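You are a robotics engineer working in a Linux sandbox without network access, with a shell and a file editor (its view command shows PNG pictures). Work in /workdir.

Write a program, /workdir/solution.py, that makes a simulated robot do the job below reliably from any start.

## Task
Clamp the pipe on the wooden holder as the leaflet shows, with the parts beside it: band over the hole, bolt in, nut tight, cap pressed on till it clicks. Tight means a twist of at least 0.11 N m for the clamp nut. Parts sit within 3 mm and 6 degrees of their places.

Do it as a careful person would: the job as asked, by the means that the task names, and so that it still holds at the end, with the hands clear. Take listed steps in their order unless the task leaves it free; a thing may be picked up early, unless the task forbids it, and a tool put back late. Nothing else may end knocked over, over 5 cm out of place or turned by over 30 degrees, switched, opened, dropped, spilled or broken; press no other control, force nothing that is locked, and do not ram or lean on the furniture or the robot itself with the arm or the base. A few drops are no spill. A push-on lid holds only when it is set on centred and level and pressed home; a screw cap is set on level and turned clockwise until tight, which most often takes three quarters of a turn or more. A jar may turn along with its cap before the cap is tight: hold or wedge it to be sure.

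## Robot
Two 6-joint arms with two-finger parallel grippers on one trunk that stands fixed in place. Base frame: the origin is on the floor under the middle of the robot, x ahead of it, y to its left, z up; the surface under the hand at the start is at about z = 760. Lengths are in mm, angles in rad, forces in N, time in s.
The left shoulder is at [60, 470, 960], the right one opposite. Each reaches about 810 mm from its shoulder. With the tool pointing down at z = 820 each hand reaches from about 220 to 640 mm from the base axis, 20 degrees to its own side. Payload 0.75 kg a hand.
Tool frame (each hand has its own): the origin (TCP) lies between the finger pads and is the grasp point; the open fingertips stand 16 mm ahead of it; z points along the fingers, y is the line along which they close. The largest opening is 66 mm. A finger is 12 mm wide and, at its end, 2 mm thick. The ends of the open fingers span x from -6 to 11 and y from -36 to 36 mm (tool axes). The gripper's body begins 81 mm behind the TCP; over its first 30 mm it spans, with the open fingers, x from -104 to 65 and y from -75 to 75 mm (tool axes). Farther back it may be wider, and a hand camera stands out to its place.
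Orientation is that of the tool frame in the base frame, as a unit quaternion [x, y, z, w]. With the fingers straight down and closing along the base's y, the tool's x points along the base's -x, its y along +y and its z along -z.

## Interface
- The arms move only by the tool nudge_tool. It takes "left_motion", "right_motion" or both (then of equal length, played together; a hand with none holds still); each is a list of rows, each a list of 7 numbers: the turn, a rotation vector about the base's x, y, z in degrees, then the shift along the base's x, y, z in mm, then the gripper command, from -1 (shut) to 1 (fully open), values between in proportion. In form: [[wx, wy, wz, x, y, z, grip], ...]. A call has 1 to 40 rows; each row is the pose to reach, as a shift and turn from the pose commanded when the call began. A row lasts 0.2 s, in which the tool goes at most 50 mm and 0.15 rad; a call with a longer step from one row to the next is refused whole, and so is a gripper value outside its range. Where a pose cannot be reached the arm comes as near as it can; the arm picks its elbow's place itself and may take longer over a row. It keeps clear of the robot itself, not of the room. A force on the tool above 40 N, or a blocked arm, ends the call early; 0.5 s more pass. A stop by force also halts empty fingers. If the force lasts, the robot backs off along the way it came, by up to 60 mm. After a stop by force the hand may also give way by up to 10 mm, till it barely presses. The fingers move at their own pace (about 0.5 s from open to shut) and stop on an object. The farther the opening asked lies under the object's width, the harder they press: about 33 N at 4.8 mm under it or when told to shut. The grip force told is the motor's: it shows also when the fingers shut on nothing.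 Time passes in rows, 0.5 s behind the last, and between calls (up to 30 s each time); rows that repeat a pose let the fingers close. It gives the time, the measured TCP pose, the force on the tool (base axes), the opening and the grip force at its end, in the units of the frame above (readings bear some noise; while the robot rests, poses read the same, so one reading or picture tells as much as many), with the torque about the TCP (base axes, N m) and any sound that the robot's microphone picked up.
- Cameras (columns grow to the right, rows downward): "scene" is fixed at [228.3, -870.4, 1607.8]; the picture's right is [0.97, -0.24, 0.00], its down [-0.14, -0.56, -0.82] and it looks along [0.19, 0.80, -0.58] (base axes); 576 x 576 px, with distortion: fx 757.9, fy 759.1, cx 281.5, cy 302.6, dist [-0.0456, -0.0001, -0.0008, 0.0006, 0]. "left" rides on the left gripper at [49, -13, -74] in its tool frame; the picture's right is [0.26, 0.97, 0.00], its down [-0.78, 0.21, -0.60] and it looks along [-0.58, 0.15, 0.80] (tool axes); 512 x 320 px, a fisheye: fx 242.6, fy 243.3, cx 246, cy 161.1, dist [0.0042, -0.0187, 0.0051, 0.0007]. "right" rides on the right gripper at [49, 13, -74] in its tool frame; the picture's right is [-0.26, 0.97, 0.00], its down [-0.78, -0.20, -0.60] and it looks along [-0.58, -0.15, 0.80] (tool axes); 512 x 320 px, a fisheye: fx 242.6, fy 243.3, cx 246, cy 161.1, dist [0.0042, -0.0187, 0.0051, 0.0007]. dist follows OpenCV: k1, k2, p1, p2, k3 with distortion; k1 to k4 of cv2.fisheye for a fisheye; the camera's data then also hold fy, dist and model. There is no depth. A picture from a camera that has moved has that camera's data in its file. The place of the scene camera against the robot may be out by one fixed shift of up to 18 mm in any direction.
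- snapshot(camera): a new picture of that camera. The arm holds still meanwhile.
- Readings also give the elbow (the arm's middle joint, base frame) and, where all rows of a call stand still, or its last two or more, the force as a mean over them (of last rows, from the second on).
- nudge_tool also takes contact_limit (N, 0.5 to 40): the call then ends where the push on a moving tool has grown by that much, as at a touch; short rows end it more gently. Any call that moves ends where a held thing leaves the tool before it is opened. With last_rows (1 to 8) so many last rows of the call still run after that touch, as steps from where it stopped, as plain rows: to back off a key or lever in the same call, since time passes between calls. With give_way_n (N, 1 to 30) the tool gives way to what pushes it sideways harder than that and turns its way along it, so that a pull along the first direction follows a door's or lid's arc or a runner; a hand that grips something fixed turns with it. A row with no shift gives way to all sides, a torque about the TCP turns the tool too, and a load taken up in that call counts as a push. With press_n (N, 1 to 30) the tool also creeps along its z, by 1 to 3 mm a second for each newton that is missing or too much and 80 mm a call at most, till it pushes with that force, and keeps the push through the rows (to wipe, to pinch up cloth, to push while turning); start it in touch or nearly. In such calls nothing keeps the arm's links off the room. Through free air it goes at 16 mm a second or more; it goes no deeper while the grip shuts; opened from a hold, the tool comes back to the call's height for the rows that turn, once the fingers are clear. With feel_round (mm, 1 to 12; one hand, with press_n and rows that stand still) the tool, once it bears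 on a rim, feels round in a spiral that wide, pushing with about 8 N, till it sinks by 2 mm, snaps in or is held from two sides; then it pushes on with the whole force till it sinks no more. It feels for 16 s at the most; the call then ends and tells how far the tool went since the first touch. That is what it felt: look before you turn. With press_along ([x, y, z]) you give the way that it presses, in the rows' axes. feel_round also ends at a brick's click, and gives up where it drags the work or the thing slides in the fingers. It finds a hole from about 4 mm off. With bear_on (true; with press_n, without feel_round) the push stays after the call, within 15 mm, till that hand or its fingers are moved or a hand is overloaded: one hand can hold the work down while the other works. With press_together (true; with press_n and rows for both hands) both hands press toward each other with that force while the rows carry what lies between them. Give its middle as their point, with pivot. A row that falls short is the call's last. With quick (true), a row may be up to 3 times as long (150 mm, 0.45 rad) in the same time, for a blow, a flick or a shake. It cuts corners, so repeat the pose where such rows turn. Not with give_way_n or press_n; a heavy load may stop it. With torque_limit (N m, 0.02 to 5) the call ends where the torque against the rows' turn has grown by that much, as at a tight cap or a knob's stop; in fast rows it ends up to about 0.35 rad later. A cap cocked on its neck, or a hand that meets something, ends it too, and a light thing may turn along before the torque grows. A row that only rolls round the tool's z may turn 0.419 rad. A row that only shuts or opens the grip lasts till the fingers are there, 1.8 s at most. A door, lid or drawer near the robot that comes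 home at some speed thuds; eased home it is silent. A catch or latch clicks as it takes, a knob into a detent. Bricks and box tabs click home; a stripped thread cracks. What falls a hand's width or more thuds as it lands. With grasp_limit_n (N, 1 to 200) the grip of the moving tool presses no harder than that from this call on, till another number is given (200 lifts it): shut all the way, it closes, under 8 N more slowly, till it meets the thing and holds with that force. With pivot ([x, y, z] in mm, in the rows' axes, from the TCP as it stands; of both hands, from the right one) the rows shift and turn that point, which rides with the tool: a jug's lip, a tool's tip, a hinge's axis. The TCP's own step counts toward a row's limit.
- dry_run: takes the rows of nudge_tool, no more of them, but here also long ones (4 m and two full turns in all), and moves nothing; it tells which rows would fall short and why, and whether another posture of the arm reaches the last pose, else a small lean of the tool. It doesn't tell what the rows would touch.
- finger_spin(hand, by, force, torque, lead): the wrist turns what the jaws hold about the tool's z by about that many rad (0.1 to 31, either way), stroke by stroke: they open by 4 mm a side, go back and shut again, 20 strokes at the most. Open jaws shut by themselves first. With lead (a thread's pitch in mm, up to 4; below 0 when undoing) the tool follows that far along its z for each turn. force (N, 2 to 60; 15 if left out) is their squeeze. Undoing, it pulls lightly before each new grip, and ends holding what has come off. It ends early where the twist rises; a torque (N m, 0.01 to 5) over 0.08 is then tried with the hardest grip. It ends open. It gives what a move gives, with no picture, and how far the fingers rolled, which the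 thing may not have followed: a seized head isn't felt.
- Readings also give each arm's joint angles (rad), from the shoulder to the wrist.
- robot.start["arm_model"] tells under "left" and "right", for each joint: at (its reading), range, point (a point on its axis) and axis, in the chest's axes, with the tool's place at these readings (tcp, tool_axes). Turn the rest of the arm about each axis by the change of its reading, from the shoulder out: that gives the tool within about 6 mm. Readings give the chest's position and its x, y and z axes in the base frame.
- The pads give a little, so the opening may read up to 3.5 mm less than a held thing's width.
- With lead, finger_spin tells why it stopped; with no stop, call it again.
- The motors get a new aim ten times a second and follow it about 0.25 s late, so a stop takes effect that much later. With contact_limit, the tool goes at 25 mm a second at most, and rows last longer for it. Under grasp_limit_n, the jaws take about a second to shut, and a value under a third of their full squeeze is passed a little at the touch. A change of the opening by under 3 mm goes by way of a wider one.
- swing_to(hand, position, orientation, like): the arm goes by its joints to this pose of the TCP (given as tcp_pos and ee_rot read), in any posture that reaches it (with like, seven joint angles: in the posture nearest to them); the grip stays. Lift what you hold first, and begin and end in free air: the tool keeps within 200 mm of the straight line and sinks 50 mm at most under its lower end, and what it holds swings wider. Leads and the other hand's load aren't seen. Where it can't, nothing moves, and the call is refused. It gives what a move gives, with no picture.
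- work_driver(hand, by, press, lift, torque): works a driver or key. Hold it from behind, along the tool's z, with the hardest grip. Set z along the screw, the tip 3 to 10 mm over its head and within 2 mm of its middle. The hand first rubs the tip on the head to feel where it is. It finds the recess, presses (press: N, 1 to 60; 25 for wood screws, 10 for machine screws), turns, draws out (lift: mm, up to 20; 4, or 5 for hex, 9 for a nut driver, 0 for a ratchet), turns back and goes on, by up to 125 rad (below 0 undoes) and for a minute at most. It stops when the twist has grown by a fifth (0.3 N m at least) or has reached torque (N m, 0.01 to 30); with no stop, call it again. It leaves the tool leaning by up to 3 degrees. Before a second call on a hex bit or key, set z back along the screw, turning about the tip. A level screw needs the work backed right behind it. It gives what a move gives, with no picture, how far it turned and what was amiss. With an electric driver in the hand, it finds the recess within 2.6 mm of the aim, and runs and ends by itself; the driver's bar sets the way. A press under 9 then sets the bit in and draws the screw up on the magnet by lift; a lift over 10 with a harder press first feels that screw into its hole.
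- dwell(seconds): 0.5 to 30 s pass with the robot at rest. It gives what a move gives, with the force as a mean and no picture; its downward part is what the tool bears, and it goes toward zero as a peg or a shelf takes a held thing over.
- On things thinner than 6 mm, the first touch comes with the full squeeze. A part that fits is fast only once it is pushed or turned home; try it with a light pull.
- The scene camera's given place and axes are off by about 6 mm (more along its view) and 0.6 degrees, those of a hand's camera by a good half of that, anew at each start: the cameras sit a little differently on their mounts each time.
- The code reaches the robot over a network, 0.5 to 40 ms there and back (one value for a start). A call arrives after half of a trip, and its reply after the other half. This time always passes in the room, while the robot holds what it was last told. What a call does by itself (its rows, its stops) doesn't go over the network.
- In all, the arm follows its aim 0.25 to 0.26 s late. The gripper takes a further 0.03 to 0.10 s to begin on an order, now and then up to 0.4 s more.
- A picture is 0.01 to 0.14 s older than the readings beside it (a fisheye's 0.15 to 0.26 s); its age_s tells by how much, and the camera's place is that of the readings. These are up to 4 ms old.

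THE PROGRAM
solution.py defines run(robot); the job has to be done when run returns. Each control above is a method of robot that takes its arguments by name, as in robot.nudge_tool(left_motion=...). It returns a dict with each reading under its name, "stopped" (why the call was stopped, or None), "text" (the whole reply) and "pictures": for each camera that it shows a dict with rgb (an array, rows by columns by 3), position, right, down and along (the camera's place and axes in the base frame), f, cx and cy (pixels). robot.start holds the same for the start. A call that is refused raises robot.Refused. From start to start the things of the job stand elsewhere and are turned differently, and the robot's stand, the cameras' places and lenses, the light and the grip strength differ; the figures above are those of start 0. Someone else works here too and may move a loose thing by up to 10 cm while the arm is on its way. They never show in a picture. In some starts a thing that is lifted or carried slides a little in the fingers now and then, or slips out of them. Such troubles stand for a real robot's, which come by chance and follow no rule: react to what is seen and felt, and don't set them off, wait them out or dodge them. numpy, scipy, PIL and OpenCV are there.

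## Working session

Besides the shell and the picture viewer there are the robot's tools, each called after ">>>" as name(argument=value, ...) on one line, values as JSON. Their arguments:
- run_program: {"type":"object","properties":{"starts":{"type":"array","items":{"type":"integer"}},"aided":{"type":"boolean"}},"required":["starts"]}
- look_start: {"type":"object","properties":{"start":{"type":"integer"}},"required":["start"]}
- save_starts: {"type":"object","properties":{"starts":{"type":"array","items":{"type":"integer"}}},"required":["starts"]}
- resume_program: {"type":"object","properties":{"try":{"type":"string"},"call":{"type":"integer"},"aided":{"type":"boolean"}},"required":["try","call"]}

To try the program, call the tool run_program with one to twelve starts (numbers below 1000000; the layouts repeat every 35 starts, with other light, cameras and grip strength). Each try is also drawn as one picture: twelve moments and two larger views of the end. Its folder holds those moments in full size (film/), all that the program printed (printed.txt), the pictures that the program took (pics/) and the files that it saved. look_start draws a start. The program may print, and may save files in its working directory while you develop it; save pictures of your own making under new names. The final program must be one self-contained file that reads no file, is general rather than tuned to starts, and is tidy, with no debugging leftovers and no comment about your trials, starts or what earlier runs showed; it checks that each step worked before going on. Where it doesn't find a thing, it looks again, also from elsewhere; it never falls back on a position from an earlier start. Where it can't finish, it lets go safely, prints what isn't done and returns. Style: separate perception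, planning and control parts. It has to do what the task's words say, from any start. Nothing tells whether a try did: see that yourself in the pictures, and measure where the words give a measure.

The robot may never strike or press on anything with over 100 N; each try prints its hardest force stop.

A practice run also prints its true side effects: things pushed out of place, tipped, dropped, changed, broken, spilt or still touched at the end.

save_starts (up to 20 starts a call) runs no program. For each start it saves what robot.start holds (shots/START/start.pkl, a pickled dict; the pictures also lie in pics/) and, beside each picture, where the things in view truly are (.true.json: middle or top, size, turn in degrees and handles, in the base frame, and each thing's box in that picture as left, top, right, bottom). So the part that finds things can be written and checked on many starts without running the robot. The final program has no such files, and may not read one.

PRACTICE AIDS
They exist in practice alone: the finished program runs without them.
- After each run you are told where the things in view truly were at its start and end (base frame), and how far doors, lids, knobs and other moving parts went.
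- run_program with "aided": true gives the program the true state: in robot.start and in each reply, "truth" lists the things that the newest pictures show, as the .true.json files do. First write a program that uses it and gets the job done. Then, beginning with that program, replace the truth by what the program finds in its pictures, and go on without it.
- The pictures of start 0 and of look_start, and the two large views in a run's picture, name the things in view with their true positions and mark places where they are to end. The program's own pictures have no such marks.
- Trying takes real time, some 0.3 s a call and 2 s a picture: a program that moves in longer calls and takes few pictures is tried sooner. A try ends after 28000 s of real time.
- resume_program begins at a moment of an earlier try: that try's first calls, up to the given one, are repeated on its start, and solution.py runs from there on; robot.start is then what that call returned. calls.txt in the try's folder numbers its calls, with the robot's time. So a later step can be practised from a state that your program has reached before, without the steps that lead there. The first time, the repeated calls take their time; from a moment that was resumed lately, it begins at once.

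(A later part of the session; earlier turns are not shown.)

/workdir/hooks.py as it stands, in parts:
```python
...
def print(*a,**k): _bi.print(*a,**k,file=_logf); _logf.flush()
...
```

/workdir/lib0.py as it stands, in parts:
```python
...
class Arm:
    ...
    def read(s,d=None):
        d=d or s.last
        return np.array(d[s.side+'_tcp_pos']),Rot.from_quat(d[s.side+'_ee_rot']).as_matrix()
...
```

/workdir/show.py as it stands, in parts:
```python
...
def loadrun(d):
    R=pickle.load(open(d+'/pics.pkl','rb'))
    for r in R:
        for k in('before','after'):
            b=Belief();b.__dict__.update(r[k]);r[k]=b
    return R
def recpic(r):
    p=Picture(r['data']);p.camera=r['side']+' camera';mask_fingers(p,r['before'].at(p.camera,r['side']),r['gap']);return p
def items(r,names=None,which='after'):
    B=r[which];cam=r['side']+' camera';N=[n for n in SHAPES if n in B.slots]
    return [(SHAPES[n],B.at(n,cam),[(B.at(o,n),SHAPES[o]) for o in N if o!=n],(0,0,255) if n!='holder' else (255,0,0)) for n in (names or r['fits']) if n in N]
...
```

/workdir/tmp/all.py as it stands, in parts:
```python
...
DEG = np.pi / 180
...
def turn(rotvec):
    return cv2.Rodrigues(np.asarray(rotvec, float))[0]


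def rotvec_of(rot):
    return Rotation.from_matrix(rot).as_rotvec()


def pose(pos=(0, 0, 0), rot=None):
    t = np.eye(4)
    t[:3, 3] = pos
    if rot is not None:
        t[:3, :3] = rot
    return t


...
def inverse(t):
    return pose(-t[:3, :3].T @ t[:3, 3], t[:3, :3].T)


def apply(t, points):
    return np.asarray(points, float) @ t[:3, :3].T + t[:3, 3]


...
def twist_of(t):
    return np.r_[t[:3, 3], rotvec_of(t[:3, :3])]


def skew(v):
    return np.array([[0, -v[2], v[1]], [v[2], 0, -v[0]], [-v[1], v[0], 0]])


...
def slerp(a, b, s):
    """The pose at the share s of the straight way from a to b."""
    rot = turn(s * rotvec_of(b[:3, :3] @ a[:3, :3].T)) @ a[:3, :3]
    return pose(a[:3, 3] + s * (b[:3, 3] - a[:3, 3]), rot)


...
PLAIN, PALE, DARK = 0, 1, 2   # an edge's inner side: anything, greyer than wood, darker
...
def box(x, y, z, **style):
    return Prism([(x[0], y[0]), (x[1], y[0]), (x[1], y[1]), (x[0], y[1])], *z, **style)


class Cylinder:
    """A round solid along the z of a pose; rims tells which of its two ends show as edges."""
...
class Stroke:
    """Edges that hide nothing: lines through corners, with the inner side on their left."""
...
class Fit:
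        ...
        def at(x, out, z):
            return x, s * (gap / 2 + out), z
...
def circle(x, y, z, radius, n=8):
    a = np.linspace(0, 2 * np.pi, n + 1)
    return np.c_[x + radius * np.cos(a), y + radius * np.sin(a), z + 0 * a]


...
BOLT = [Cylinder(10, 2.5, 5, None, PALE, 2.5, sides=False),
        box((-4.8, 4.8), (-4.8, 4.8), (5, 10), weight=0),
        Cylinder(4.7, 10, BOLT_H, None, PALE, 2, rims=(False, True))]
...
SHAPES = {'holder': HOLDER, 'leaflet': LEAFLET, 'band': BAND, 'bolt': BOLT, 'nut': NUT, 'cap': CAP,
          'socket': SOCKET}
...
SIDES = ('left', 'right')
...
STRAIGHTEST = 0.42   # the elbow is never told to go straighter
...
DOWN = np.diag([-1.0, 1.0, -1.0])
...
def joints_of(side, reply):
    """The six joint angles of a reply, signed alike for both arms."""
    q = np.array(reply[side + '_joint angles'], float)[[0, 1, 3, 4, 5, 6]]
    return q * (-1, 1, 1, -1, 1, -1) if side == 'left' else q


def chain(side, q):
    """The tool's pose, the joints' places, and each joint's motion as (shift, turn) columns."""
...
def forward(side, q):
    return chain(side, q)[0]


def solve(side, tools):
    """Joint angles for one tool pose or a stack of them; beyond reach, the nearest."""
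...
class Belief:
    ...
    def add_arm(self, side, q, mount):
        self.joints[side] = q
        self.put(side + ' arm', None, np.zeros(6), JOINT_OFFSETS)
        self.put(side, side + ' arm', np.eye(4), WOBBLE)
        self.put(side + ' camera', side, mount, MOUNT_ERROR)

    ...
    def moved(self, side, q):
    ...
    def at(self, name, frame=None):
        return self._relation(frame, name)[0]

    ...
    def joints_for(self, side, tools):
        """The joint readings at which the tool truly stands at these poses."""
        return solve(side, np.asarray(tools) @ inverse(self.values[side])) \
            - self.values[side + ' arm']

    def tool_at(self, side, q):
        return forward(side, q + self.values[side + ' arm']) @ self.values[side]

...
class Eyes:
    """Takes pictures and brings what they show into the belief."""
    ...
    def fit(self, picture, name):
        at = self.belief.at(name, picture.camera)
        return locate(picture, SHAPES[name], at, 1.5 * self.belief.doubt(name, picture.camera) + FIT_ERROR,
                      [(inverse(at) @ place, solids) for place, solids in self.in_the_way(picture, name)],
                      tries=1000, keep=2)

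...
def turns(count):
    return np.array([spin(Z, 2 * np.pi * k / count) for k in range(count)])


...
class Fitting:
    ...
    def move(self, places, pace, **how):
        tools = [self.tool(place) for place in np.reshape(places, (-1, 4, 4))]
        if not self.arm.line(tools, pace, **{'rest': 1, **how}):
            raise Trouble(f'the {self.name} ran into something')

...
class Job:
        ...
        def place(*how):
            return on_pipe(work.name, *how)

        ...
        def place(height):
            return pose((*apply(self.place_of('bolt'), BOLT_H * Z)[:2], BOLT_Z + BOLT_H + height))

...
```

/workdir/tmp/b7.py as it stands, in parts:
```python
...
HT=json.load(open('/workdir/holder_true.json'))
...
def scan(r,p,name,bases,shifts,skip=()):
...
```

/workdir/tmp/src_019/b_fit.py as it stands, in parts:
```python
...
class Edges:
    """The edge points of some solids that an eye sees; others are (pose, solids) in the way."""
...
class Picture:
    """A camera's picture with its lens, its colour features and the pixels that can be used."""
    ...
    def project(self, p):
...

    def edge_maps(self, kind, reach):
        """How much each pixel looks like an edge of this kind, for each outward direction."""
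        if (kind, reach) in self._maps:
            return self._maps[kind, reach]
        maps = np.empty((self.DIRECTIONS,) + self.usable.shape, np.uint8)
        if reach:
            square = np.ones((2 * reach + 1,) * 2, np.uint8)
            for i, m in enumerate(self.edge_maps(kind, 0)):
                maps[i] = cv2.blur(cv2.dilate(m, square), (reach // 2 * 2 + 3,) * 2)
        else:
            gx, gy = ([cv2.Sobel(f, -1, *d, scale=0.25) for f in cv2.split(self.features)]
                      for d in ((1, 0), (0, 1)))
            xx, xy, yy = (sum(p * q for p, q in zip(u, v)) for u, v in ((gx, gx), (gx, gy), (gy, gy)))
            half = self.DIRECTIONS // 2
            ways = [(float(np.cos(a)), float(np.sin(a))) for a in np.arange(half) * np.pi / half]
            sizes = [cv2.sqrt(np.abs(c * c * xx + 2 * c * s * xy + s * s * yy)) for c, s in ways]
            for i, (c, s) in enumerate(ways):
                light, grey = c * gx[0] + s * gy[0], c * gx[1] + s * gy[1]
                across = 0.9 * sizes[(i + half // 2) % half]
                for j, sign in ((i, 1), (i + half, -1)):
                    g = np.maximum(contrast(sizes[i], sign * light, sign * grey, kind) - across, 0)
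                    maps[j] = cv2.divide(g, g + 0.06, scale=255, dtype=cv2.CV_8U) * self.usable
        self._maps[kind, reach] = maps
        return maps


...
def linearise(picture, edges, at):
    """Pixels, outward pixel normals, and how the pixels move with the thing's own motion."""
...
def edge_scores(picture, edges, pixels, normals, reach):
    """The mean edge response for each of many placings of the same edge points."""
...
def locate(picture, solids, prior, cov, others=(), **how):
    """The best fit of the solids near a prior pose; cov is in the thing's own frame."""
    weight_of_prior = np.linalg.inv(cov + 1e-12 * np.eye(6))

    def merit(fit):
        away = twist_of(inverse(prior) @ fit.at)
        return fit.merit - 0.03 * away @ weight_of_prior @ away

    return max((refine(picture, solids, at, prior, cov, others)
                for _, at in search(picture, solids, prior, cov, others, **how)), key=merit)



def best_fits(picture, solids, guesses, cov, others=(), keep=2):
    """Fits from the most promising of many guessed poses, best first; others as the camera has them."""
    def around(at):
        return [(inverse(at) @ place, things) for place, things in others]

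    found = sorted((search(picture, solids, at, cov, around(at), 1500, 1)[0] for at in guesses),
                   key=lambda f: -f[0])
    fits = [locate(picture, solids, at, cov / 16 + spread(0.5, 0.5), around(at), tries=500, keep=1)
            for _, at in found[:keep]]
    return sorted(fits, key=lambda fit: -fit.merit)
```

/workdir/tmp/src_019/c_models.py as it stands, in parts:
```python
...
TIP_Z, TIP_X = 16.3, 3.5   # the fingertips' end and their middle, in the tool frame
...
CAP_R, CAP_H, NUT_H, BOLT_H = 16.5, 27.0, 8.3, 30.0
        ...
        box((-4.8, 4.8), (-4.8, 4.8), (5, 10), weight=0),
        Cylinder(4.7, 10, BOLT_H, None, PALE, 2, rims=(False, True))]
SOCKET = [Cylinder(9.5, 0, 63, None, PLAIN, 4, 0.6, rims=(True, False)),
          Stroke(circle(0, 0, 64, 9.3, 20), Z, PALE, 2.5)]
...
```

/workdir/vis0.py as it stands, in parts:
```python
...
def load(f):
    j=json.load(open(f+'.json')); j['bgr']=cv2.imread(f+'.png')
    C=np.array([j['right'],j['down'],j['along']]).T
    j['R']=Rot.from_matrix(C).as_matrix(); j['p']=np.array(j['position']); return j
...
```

View /workdir/tmp/a.png

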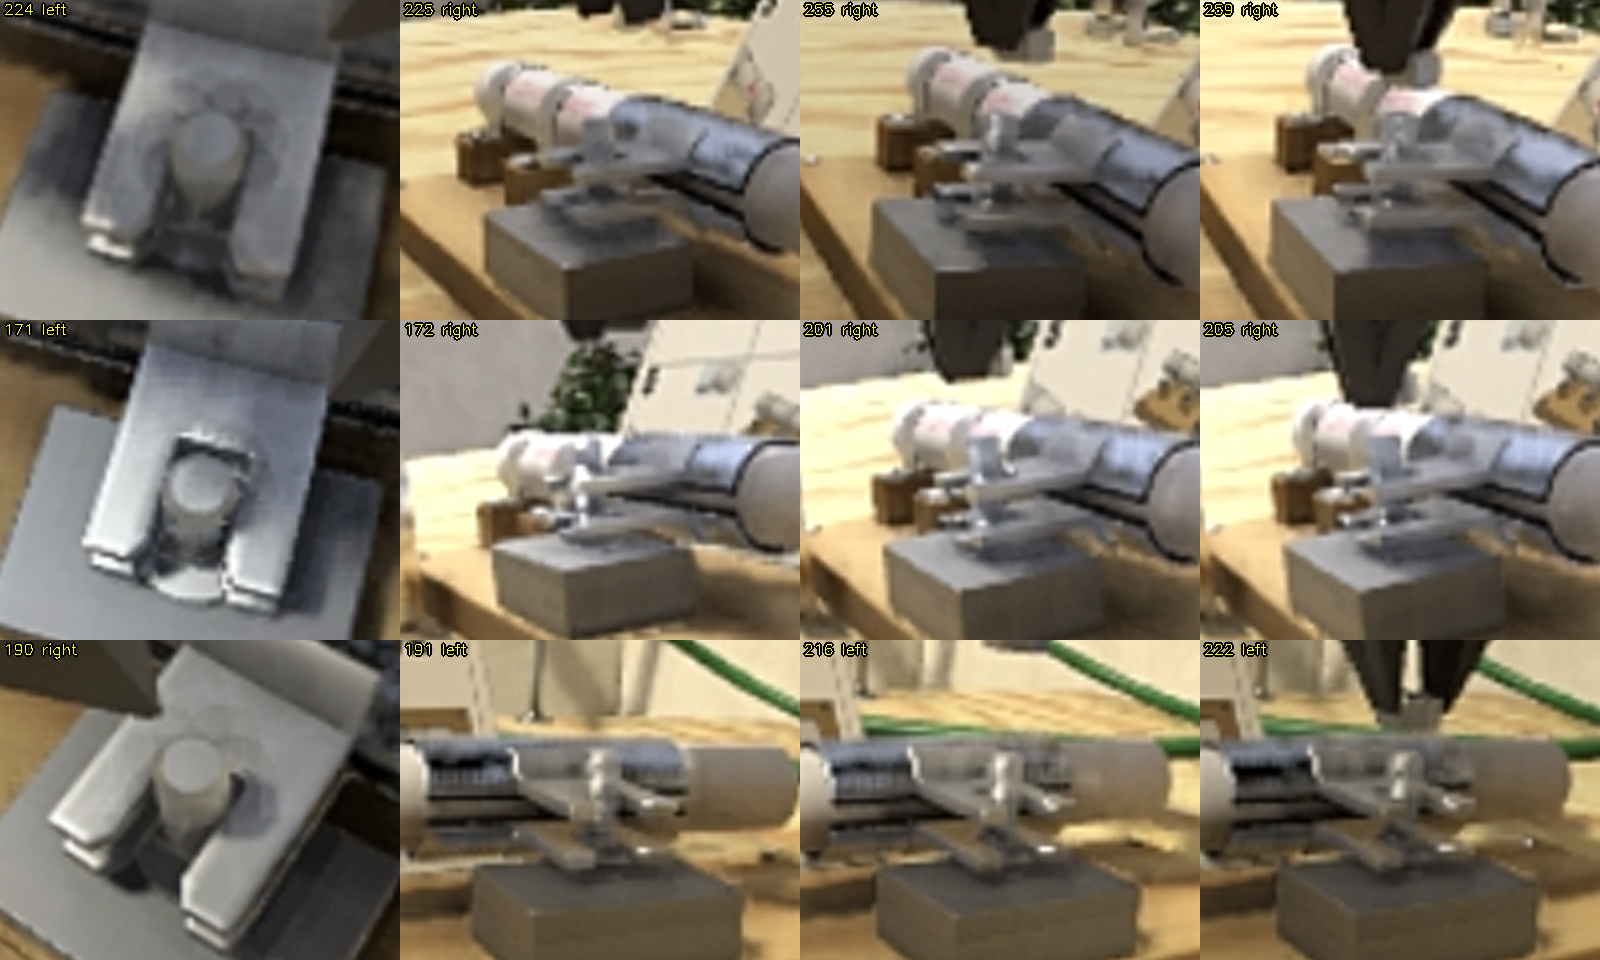

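```bash
cd /workdir && cat > tmp/b8.py <<'E'
exec(open('/workdir/tmp/b7.py').read().split("XS=")[0])
XS=np.arange(-46,-30,.5)
V={'old':BOLT}
for r_ in(3.4,3.8,4.2):
  V['top%.1f'%r_]=[Cylinder(10, 2.5, 5, None, PALE, 2.5, sides=False),box((-4.8, 4.8), (-4.8, 4.8), (5, 10), weight=0),Cylinder(4.7, 10, 29, None, PLAIN, 2, rims=(False, False)),Stroke(circle(0,0,30,r_,16),Z,PLAIN,1.5,1.5)]
V['only']=[Stroke(circle(0,0,30,3.8,16),Z,PLAIN,1.5,1.5)]
V['nohead']=[Cylinder(4.7, 19, 29, None, PLAIN, 2, rims=(False, False)),Stroke(circle(0,0,30,3.8,16),Z,PLAIN,1.5,1.5)]
print(list(V))
for run,nos in (('018_start0',(201,202,231,234,235,240,241,251,252,255,256)),('018_start33',(190,191,213,215,216,221,222)),('019_start14',(171,172,197,200,201,204,205)),('019_start25',(224,225,251,254,255,258,259))):
    R=loadrun('runs/'+run);H=np.r_[HT[run.split('start')[1]][:2],760]-[1.2,0,0]
    for r in R:
        if r['no'] not in nos: continue
        B=r['after'];y0=B.at('band','holder')[1,3];p=recpic(r);c=r['truth']['bolt']['centre']-H;o=''
        for k,S in V.items():
            SHAPES['bolt']=S
            s=scan(r,p,'bolt',[pose((x,y0,38)) for x in XS],np.array([[0,y,0] for y in(-.5,0,.5)])).max(1);o+=' | %4.1f %5.2f'%(XS[s.argmax()]-c[0],s.max())
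        print(run[4:],r['no'],r['side'][0],'own' if B.at(r['side'],'holder')[2,2]<-.95 else '   ','T %.1f'%c[0],o)
E
time ./py tmp/b8.py
```

```text
['old', 'top3.4', 'top3.8', 'top4.2', 'only', 'nohead']
start0 201 l own T -34.1  | -0.4  0.49 |  0.6  1.66 |  0.1  1.74 |  0.1  1.70 |  0.6  1.22 |  0.6  1.67
start0 202 r     T -34.1  |  1.6 -0.10 |  3.1  0.28 |  3.1  0.29 |  3.1  0.29 |  3.6  0.35 |  2.6  0.29
start0 231 l own T -34.1  | -6.9  0.84 | -6.4  1.63 | -5.9  1.62 | -6.4  1.59 |  0.1  1.01 | -5.9  1.29
start0 234 l own T -34.1  | -6.9  0.83 | -6.4  1.50 | -6.4  1.53 | -6.4  1.49 | -0.4  0.57 | -6.4  1.19
start0 235 r     T -34.1  |  0.6  0.17 |  1.1  0.50 |  1.6  0.48 |  2.1  0.46 |  3.6  0.76 |  1.1  0.62
start0 240 l own T -39.1  | -1.9  0.36 | -1.4  1.31 | -1.4  1.15 | -1.9  1.15 | -0.9  0.61 | -6.4  0.77
start0 241 r     T -39.1  | -0.4  0.47 |  1.1  0.81 |  1.1  0.81 |  1.1  0.79 |  4.1  0.85 |  2.6  0.76
start0 251 l own T -39.1  |  0.1  0.05 | -0.9  0.87 | -0.9  0.85 | -0.9  0.79 | -5.4  0.72 | -5.4  0.92
start0 252 r     T -39.1  |  0.1  0.40 |  0.1  0.60 | -0.9  0.58 | -0.9  0.50 |  0.6  0.35 |  0.6  0.56
start0 255 l own T -37.1  | -6.4 -0.12 |  6.6  0.18 |  5.6  0.14 |  5.6  0.20 |  6.1  0.71 |  6.1  0.50
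start0 256 r     T -37.1  |  0.6  0.48 |  3.1  0.80 |  3.1  0.81 |  3.1  0.82 |  6.6  1.56 |  6.6  1.05
start33 190 r own T -34.1  | -0.9  0.19 | -0.4  1.32 | -0.9  1.33 | -0.9  1.25 | -0.9  0.68 | -0.9  1.20
start33 191 l     T -34.1  | -1.4  0.67 |  2.1  1.22 |  3.6  1.19 |  2.1  1.18 |  3.6  1.15 |  0.6  1.16
start33 213 r own T -34.1  |  0.1  0.27 | -4.9  1.02 | -4.9  1.16 | -4.4  1.26 | -3.9  0.77 | -4.9  1.27
start33 215 r own T -34.1  | -4.9  0.50 | -4.9  1.05 | -4.9  1.20 | -4.4  1.26 | -6.9  0.60 | -4.4  1.16
start33 216 l     T -34.1  | -1.9  0.38 | -0.4  1.20 |  0.1  1.14 |  0.6  1.12 | -0.9  0.99 | -0.4  1.19
start33 221 r own T -34.1  | -4.9  0.61 | -2.9  0.92 | -6.9  1.02 | -6.4  1.11 | -8.4  0.73 | -6.9  1.28
start33 222 l     T -34.1  |  0.6  0.34 | -0.9  1.04 | -0.9  0.97 |  0.1  0.95 |  0.1  0.77 | -0.9  0.97
start14 171 l own T -38.1  | -1.4  0.86 | -0.9  1.90 | -0.9  1.95 | -0.9  1.96 | -0.4  1.41 | -0.9  1.55
start14 172 r     T -38.1  | -0.4  1.05 |  2.1  2.07 |  2.1  2.08 |  2.1  2.09 |  4.6  2.44 |  2.1  2.22
start14 197 l own T -38.1  | -0.4  0.67 | -0.4  1.71 | -0.4  1.78 | -0.4  1.80 | -0.4  1.16 | -0.4  1.46
start14 200 l own T -38.1  | -2.4  0.19 | -0.9  1.14 | -1.4  1.05 | -1.9  0.96 | -0.4  0.80 | -7.9  0.88
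start14 201 r     T -38.1  | -0.9  0.43 | -0.4  1.15 |  2.1  1.12 |  2.1  1.09 |  1.6  1.27 |  1.1  1.45
start14 204 l own T -38.1  | -0.9  0.22 | -0.9  0.77 | -0.4  0.66 |  2.6  0.63 |  2.1  0.94 |  2.1  0.73
start14 205 r     T -38.1  |  0.1  0.52 |  2.1  1.15 |  1.1  1.11 |  2.1  1.10 |  1.1  1.40 |  1.1  1.54
start25 224 l own T -36.1  | -4.9 -0.17 |  0.1  0.66 |  0.1  0.68 | -0.9  0.78 |  0.1  0.36 |  0.1  0.59
start25 225 r     T -36.1  | -0.4 -0.03 |  1.1  0.79 |  1.1  0.74 |  1.1  0.70 |  0.6  1.32 |  0.6  1.23
start25 251 l own T -36.1  |  0.1  0.35 |  0.1  1.57 |  0.1  1.62 |  0.1  1.57 |  0.6  1.29 |  0.6  1.64
start25 254 l own T -36.1  | -0.4  0.25 |  0.1  0.90 |  0.1  0.95 |  0.1  0.90 | -7.4  0.52 |  0.1  0.68
start25 255 r     T -36.1  |  0.6 -0.03 |  2.1  0.69 |  1.1  0.69 |  1.1  0.70 |  2.1  1.00 |  1.6  1.06
start25 258 l own T -36.1  | -0.4 -0.17 |  0.6  0.47 |  0.1  0.42 | -0.4  0.39 |  0.6  0.27 |  1.1  0.48
start25 259 r     T -36.1  |  0.1  0.19 |  0.6  0.86 |  1.1  0.89 |  1.1  0.89 |  1.1  1.36 |  1.1  1.28
real	0m27.049s
user	0m26.624s
sys	0m0.416s
```

```bash
cd /workdir
cat > src/k_control.py <<'E'

# ======================================================================================
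# Control: one arm
# ======================================================================================

SCATTER = np.array([2.7, 2.9, 3.9, 0, 0, 0]) * 1e-3      # how surely a big joint stops where it should
STIFFNESS = np.array([40, 200, 240, 60, 80, 15]) * 1e3   # N mm a radian
BIG = np.array([1, 1, 1, 0, 0, 0])
ROLL = np.eye(6)[5]
OPEN_GAP = 66.0
FINGERTIPS = TIP_Z * Z


class Trouble(Exception):
    """A step did not work."""


def sag(q):
    """How far gravity pulls the joints from their aims."""
    upper, fore = np.sin(q[1] + 0.196), np.sin(q[1] + q[2])
    hand = fore * np.cos(q[4]) + np.cos(q[1] + q[2]) * np.cos(q[3]) * np.sin(q[4])
    return np.array([0, 16.3 * upper + 11.4 * fore + 0.6 * hand, 10.6 * fore + 6.7 * hand, 0, 0, 0]) * 1e-3


def play(q):
    """By how much each aim must lead before friction lets its joint move."""
    return np.array([4.7, 2.06 + 520 * abs(sag(q)[1]), 7.2, 1.5, 0.5, 5]) * 1e-3


class Arm:
    """Moves one arm; poses are true poses of the tool in the base frame.

    The joints are springs with friction: aim is where the motors were last sent, and target is
    where the joints were meant to get by that.
    """

    def __init__(self, robot, belief, side):
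        self.robot, self.belief, self.side = robot, belief, side
        self.reply, self.heard, self.holding, self.partner = robot.start, '', None, None
        self.grip = float(np.clip(2 * self.gap / OPEN_GAP - 1, -1, 1))
        picture = Picture(robot.start['pictures'][side])
        belief.add_arm(side, self._read(), inverse(forward(side, self._read())) @ picture.told)
        self._anchor(DOWN)

    @property
    def q(self):
        return self.belief.joints[self.side]

    @property
    def lead(self):
        """How far the joints' springs are wound."""
        return self.aim + sag(self.q) - self.q

    @property
    def tool(self):
        return self.belief.at(self.side)

    @property
    def gap(self):
        return self.reply[self.side + '_finger_gap']

    @property
    def twist(self):
        """The torque with which the wrist turns clockwise, in N m."""
        return -self.tool[:3, 2] @ self.reply[self.side + '_moment']

    def _read(self):
        """The joint angles, refined by the finer reading of the tool's place."""
        q = joints_of(self.side, self.reply)
        tool, _, motion = chain(self.side, q)
        rate = motion[:3] - skew(tool[:3, 3]) @ motion[3:]
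        miss = self.reply[self.side + '_tcp_pos'] - tool[:3, 3]
        return q + rate.T @ np.linalg.solve(rate @ rate.T + 200 ** 2 * np.eye(3), miss)

    def _anchor(self, rot=None):
        """At the start and after a stop, the motors hold the arm where it stands."""
        told = forward(self.side, self.q - sag(self.q))
        self.aim = solve(self.side, pose(told[:3, 3] - 2 * Z, told[:3, :3] if rot is None else rot))
        self.target = self.q

    def notice(self, reply):
        self.reply = reply
        self.belief.moved(self.side, self._read())

    def _send(self, aims, **options):
        """Plays joint aims as rows; tells whether they all ran."""
        steps = [self.aim]
        for aim in np.maximum(aims, (-9, -9, STRAIGHTEST, -9, -9, -9)):
            way = twist_of(inverse(forward(self.side, steps[-1])) @ forward(self.side, aim))
            n = int(max(np.linalg.norm(way[:3]) / 42, np.linalg.norm(way[3:]) / 0.14)) + 1
            steps += list(np.linspace(steps[-1], aim, n + 1)[1:])
        for first in range(0, len(steps) - 1, 40):
            start, *tools = (forward(self.side, aim) for aim in steps[first:first + 41])
            rows = [np.r_[rotvec_of(tool[:3, :3] @ start[:3, :3].T) / DEG, tool[:3, 3] - start[:3, 3],
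                          self.grip].tolist() for tool in tools]
            try:
                reply = self.robot.nudge_tool(**{self.side + '_motion': rows}, **options)
            except self.robot.Refused as refusal:
                raise Trouble(f'a move was refused: {refusal}') from refusal
            self.aim = steps[first + len(rows)]
            self.notice(reply)
            self.partner.notice(reply)
            self.heard += str(reply.get('heard') or '')
            if reply['stopped']:
                self._anchor()
                break
        if self.holding and (self.gap < 3 or 'left the tool' in (reply['stopped'] or '')):
            raise Trouble(f'the {self.holding} slipped out of the fingers')
        return not reply['stopped']

    def follow(self, path, rest=0, touching=False, **options):
        """Goes through joint readings, leading each joint by the play of its friction."""
        before = last = self.target if touching else self.q
        lead, aims = np.clip(self.aim + sag(last) - last, -play(last), play(last)), []
        for q in path:
            lead = lead + (np.sign(q - last) * play(q) - lead) * np.minimum(1, np.abs(q - last) / 0.002)
            lead = np.where(q == last, 0, lead)
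            last = self.target = q
            aims.append(q + lead - sag(q))
        ran = self._send(aims + aims[-1:] * rest, **options)
        if ran and not touching:
            driven = BIG * (np.abs(lead) > 0.85 * play(last)) * (np.abs(self.q - before) > 0.004)
            self._learn(driven * np.clip(last - self.q, -0.006, 0.006))
        return ran

    def _learn(self, short):
        """Joints that fall short in free air hint that the aim is not quite where it is reckoned."""
        wrist, reckoned = (chain(self.side, self.aim - share * short)[1][3] for share in (0.15, 0))
        self.aim = solve(self.side, pose(wrist - reckoned) @ forward(self.side, self.aim))

    def line(self, goals, pace=20.0, touching=False, **options):
        """Goes straight to a pose, or through several, by pace mm a row."""
        tools = [self.belief.tool_at(self.side, self.target) if touching else self.tool]
        for goal in np.reshape(goals, (-1, 4, 4)):
            start = tools[-1]
            way = twist_of(inverse(start) @ goal)
            n = int(max(np.linalg.norm(way[:3]), 120 * np.linalg.norm(way[3:])) / pace) + 1
            tools += [slerp(start, goal, (k + 1) / n) for k in range(n)]
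        path = self.belief.joints_for(self.side, tools[1:])
        path[:, 5] = np.unwrap(np.r_[self.q[5], path[:, 5]])[1:].clip(-3.1, 3.1)
        return self.follow(path, touching=touching, **options)

    def _rate(self, spot):
        """How a point that rides with the tool moves with the joints, and how the tool turns."""
        motion = chain(self.side, self.q + self.belief.values[self.side + ' arm'])[2]
        return np.vstack([motion[:3] - skew(spot) @ motion[3:], motion[3:]])

    def miss(self, goal, point=FINGERTIPS):
        """The shift that a point of the tool still lacks, and the turn."""
        tool = self.tool
        return np.r_[apply(goal, point) - apply(tool, point), rotvec_of(goal[:3, :3] @ tool[:3, :3].T)]

    def step(self, goal, within=1.0, point=FINGERTIPS, pace=12.0, rest=0):
        """Goes a short way, sparing the big joints where the wrist will do.

        within tells how much a miss matters along x, y and z.
        """
        weights = np.r_[np.ones(3) / within, np.full(3, 30.0)]
        way = self.miss(goal, point)
        miss, rate = weights * way, weights[:, None] * self._rate(apply(self.tool, point))
        options = []
        for used in itertools.product((0, 1), (0, 1), (0, 1), [1], [1], [1]):
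            moves = rate * used
            step = np.linalg.solve(moves.T @ moves + 8 ** 2 * np.eye(6), moves.T @ miss) * used
            options.append((np.sum((miss - rate @ step) ** 2) + np.sum((moves * SCATTER) ** 2), step))
        step = min(options, key=lambda option: option[0])[1]
        step += BIG * np.sign(step) * np.clip(np.sign(step) * self.lead - play(self.q), 0, 0.006)
        n = int(max(np.linalg.norm(way[:3]) / pace, np.abs(step).sum() / 0.08)) + 1
        self.target = self.q
        return self.follow(np.linspace(self.q, self.q + step, n + 1)[1:], rest, touching=True)

    def settle(self, goal, within=1.0, point=FINGERTIPS, tries=7):
        """Steps toward a pose till it is reached within so many mm; tells whether it was."""
        for attempt in range(tries + 1):
            miss = self.miss(goal, point)
            if np.linalg.norm(np.r_[miss[:3] / within, 12 * miss[3:]]) < 1 + 0.12 * attempt:
                return True
            if attempt == tries or not self.step(goal, within, point):
                break
        return False

    def slack(self):
        """The aim at which the joints are unwound, so that the hand stays where it is."""
        self.target = self.q
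        return self.q - sag(self.q) + (1 - BIG) * np.clip(self.lead, -0.003, 0.003)

    def roll(self, angle, **options):
        """Turns the last joint alone; tells whether it went all the way."""
        start = self.slack()
        start[5] = self.aim[5]
        self.target = self.target + angle * ROLL
        steps = np.linspace(0, angle, int(abs(angle) / 0.13) + 2)[1:]
        return self._send(start + np.outer(steps, ROLL), **options)

    def push(self, force, spot):
        """Winds the joints so that the hand presses with this force where it bears on something."""
        wound = self._rate(spot)[:3].T @ force / STIFFNESS
        lead = wound + np.clip(wound, -play(self.q), play(self.q))
        self.target = self.q
        return self._send(np.linspace(self.aim, self.q + lead - sag(self.q), 7)[1:])

    def relax(self):
        self._send([self.slack()] * 2)

    def set_gap(self, gap, rows=2):
        self.grip = float(np.clip(2 * gap / OPEN_GAP - 1, -1, 1))
        self._send([self.slack()] * rows)
        return self.gap
E
python3 - <<'E'
import re
p='/workdir/src/b_fit.py';s=open(p).read()
s=s.replace('''    def edge_maps(self, kind, reach):
''','''    def forget_maps(self):
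        self._maps.clear()

    def edge_maps(self, kind, reach):
''')
s=s.replace('''key=merit)



def best_fits''','''key=merit)


def scan(picture, solids, at, shifts, others=()):
    """How well the solids suit a picture at a pose moved by each of some shifts."""
    edges = Edges(solids, inverse(at)[:3, 3], others)
    if len(edges.points) < 4:
        return np.zeros(len(shifts))
    pixels = np.float32(picture.project(apply(at, edges.points) + shifts[:, None]))
    scores = edge_scores(picture, edges, pixels, linearise(picture, edges, at)[1], 1)
    return (scores - 0.35) * edges.weights.sum() ** 0.5


def best_fits''')
open(p,'w').write(s)
p='/workdir/src/c_models.py';s=open(p).read()
s=s.replace('''        Cylinder(4.7, 10, BOLT_H, None, PALE, 2, rims=(False, True))]
''','''        Cylinder(4.7, 10, BOLT_H - 1, None, PALE, 2, rims=(False, False)),
        Stroke(circle(0, 0, BOLT_H, 3.8, 16), Z, PLAIN, 1.5)]
''')
open(p,'w').write(s)
E
cat > tmp/b9.py <<'E'
import sys
sys.argv=['x']
exec(open('/workdir/show.py').read().split("if __name__")[0])
HT=json.load(open('/workdir/holder_true.json'))
class A: pass
base=[Cylinder(10, 2.5, 5, None, PALE, 2.5, sides=False),box((-4.8, 4.8), (-4.8, 4.8), (5, 10), weight=0)]
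V=dict(old=base+[Cylinder(4.7, 10, BOLT_H, None, PALE, 2, rims=(False, True))],new=BOLT,
 both=base+[Cylinder(4.7, 10, BOLT_H-1, None, PALE, 2, rims=(False, True)),Stroke(circle(0, 0, BOLT_H, 3.8, 16), Z, PLAIN, 1.5)],
 pale=base+[Cylinder(4.7, 10, BOLT_H-1, None, PALE, 2, rims=(False, False)),Stroke(circle(0, 0, BOLT_H, 3.8, 16), Z, PALE, 1.5)],
 low=base+[Cylinder(4.7, 10, 29, None, PALE, 2, rims=(False, False)),Stroke(circle(0, 0, 29.5, 4.2, 16), Z, PLAIN, 1.5)])
out={k:[] for k in V}
for run in '018_start0 018_start33 019_start14 019_start18 019_start25 019_start3'.split():
    R=loadrun('runs/'+run);H=np.r_[HT[run.split('start')[1]][:2],760]-[1.2,0,0]
    for r in R:
        B=r['before']
        if 'bolt' in r['fits'] and 'bolt' in r['truth'] and B.parents['bolt']=='holder' and B.at('bolt','holder')[2,3]<2 and r['truth']['bolt']['tilt']<3:
            p=recpic(r);p.side=r['side'];E=Eyes(None,B,{s:A() for s in SIDES})
            for s in SIDES:E.arms[s].gap=r['gaps'][s]
            for k,S in V.items():
                SHAPES['bolt']=S;f=E.fit(p,'bolt');c=apply(B.at(p.camera,'holder')@f.at,(0,0,15))-(r['truth']['bolt']['centre']-H)
                if np.linalg.norm(c)<8: out[k].append([f.support,*c])
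for k,v in out.items(): v=np.array(v);print(k,len(v),np.percentile(v[:,0],[0,10,50,90]),v[:,1:].mean(0),v[:,1:].std(0))
E
./py tmp/b9.py
```

```text
old 60 [0.32 0.38 0.43 0.5 ] [ 0.08 -0.41 -0.1 ] [0.5  0.72 0.39]
new 60 [0.37 0.44 0.48 0.55] [ 0.2  -0.43  0.44] [0.48 0.73 0.5 ]
both 60 [0.34 0.41 0.46 0.54] [ 0.21 -0.43  0.28] [0.49 0.74 0.49]
pale 60 [0.4  0.44 0.48 0.55] [ 0.17 -0.44  0.47] [0.47 0.74 0.53]
low 60 [0.35 0.4  0.44 0.53] [ 0.23 -0.43  0.39] [0.48 0.73 0.45]
```

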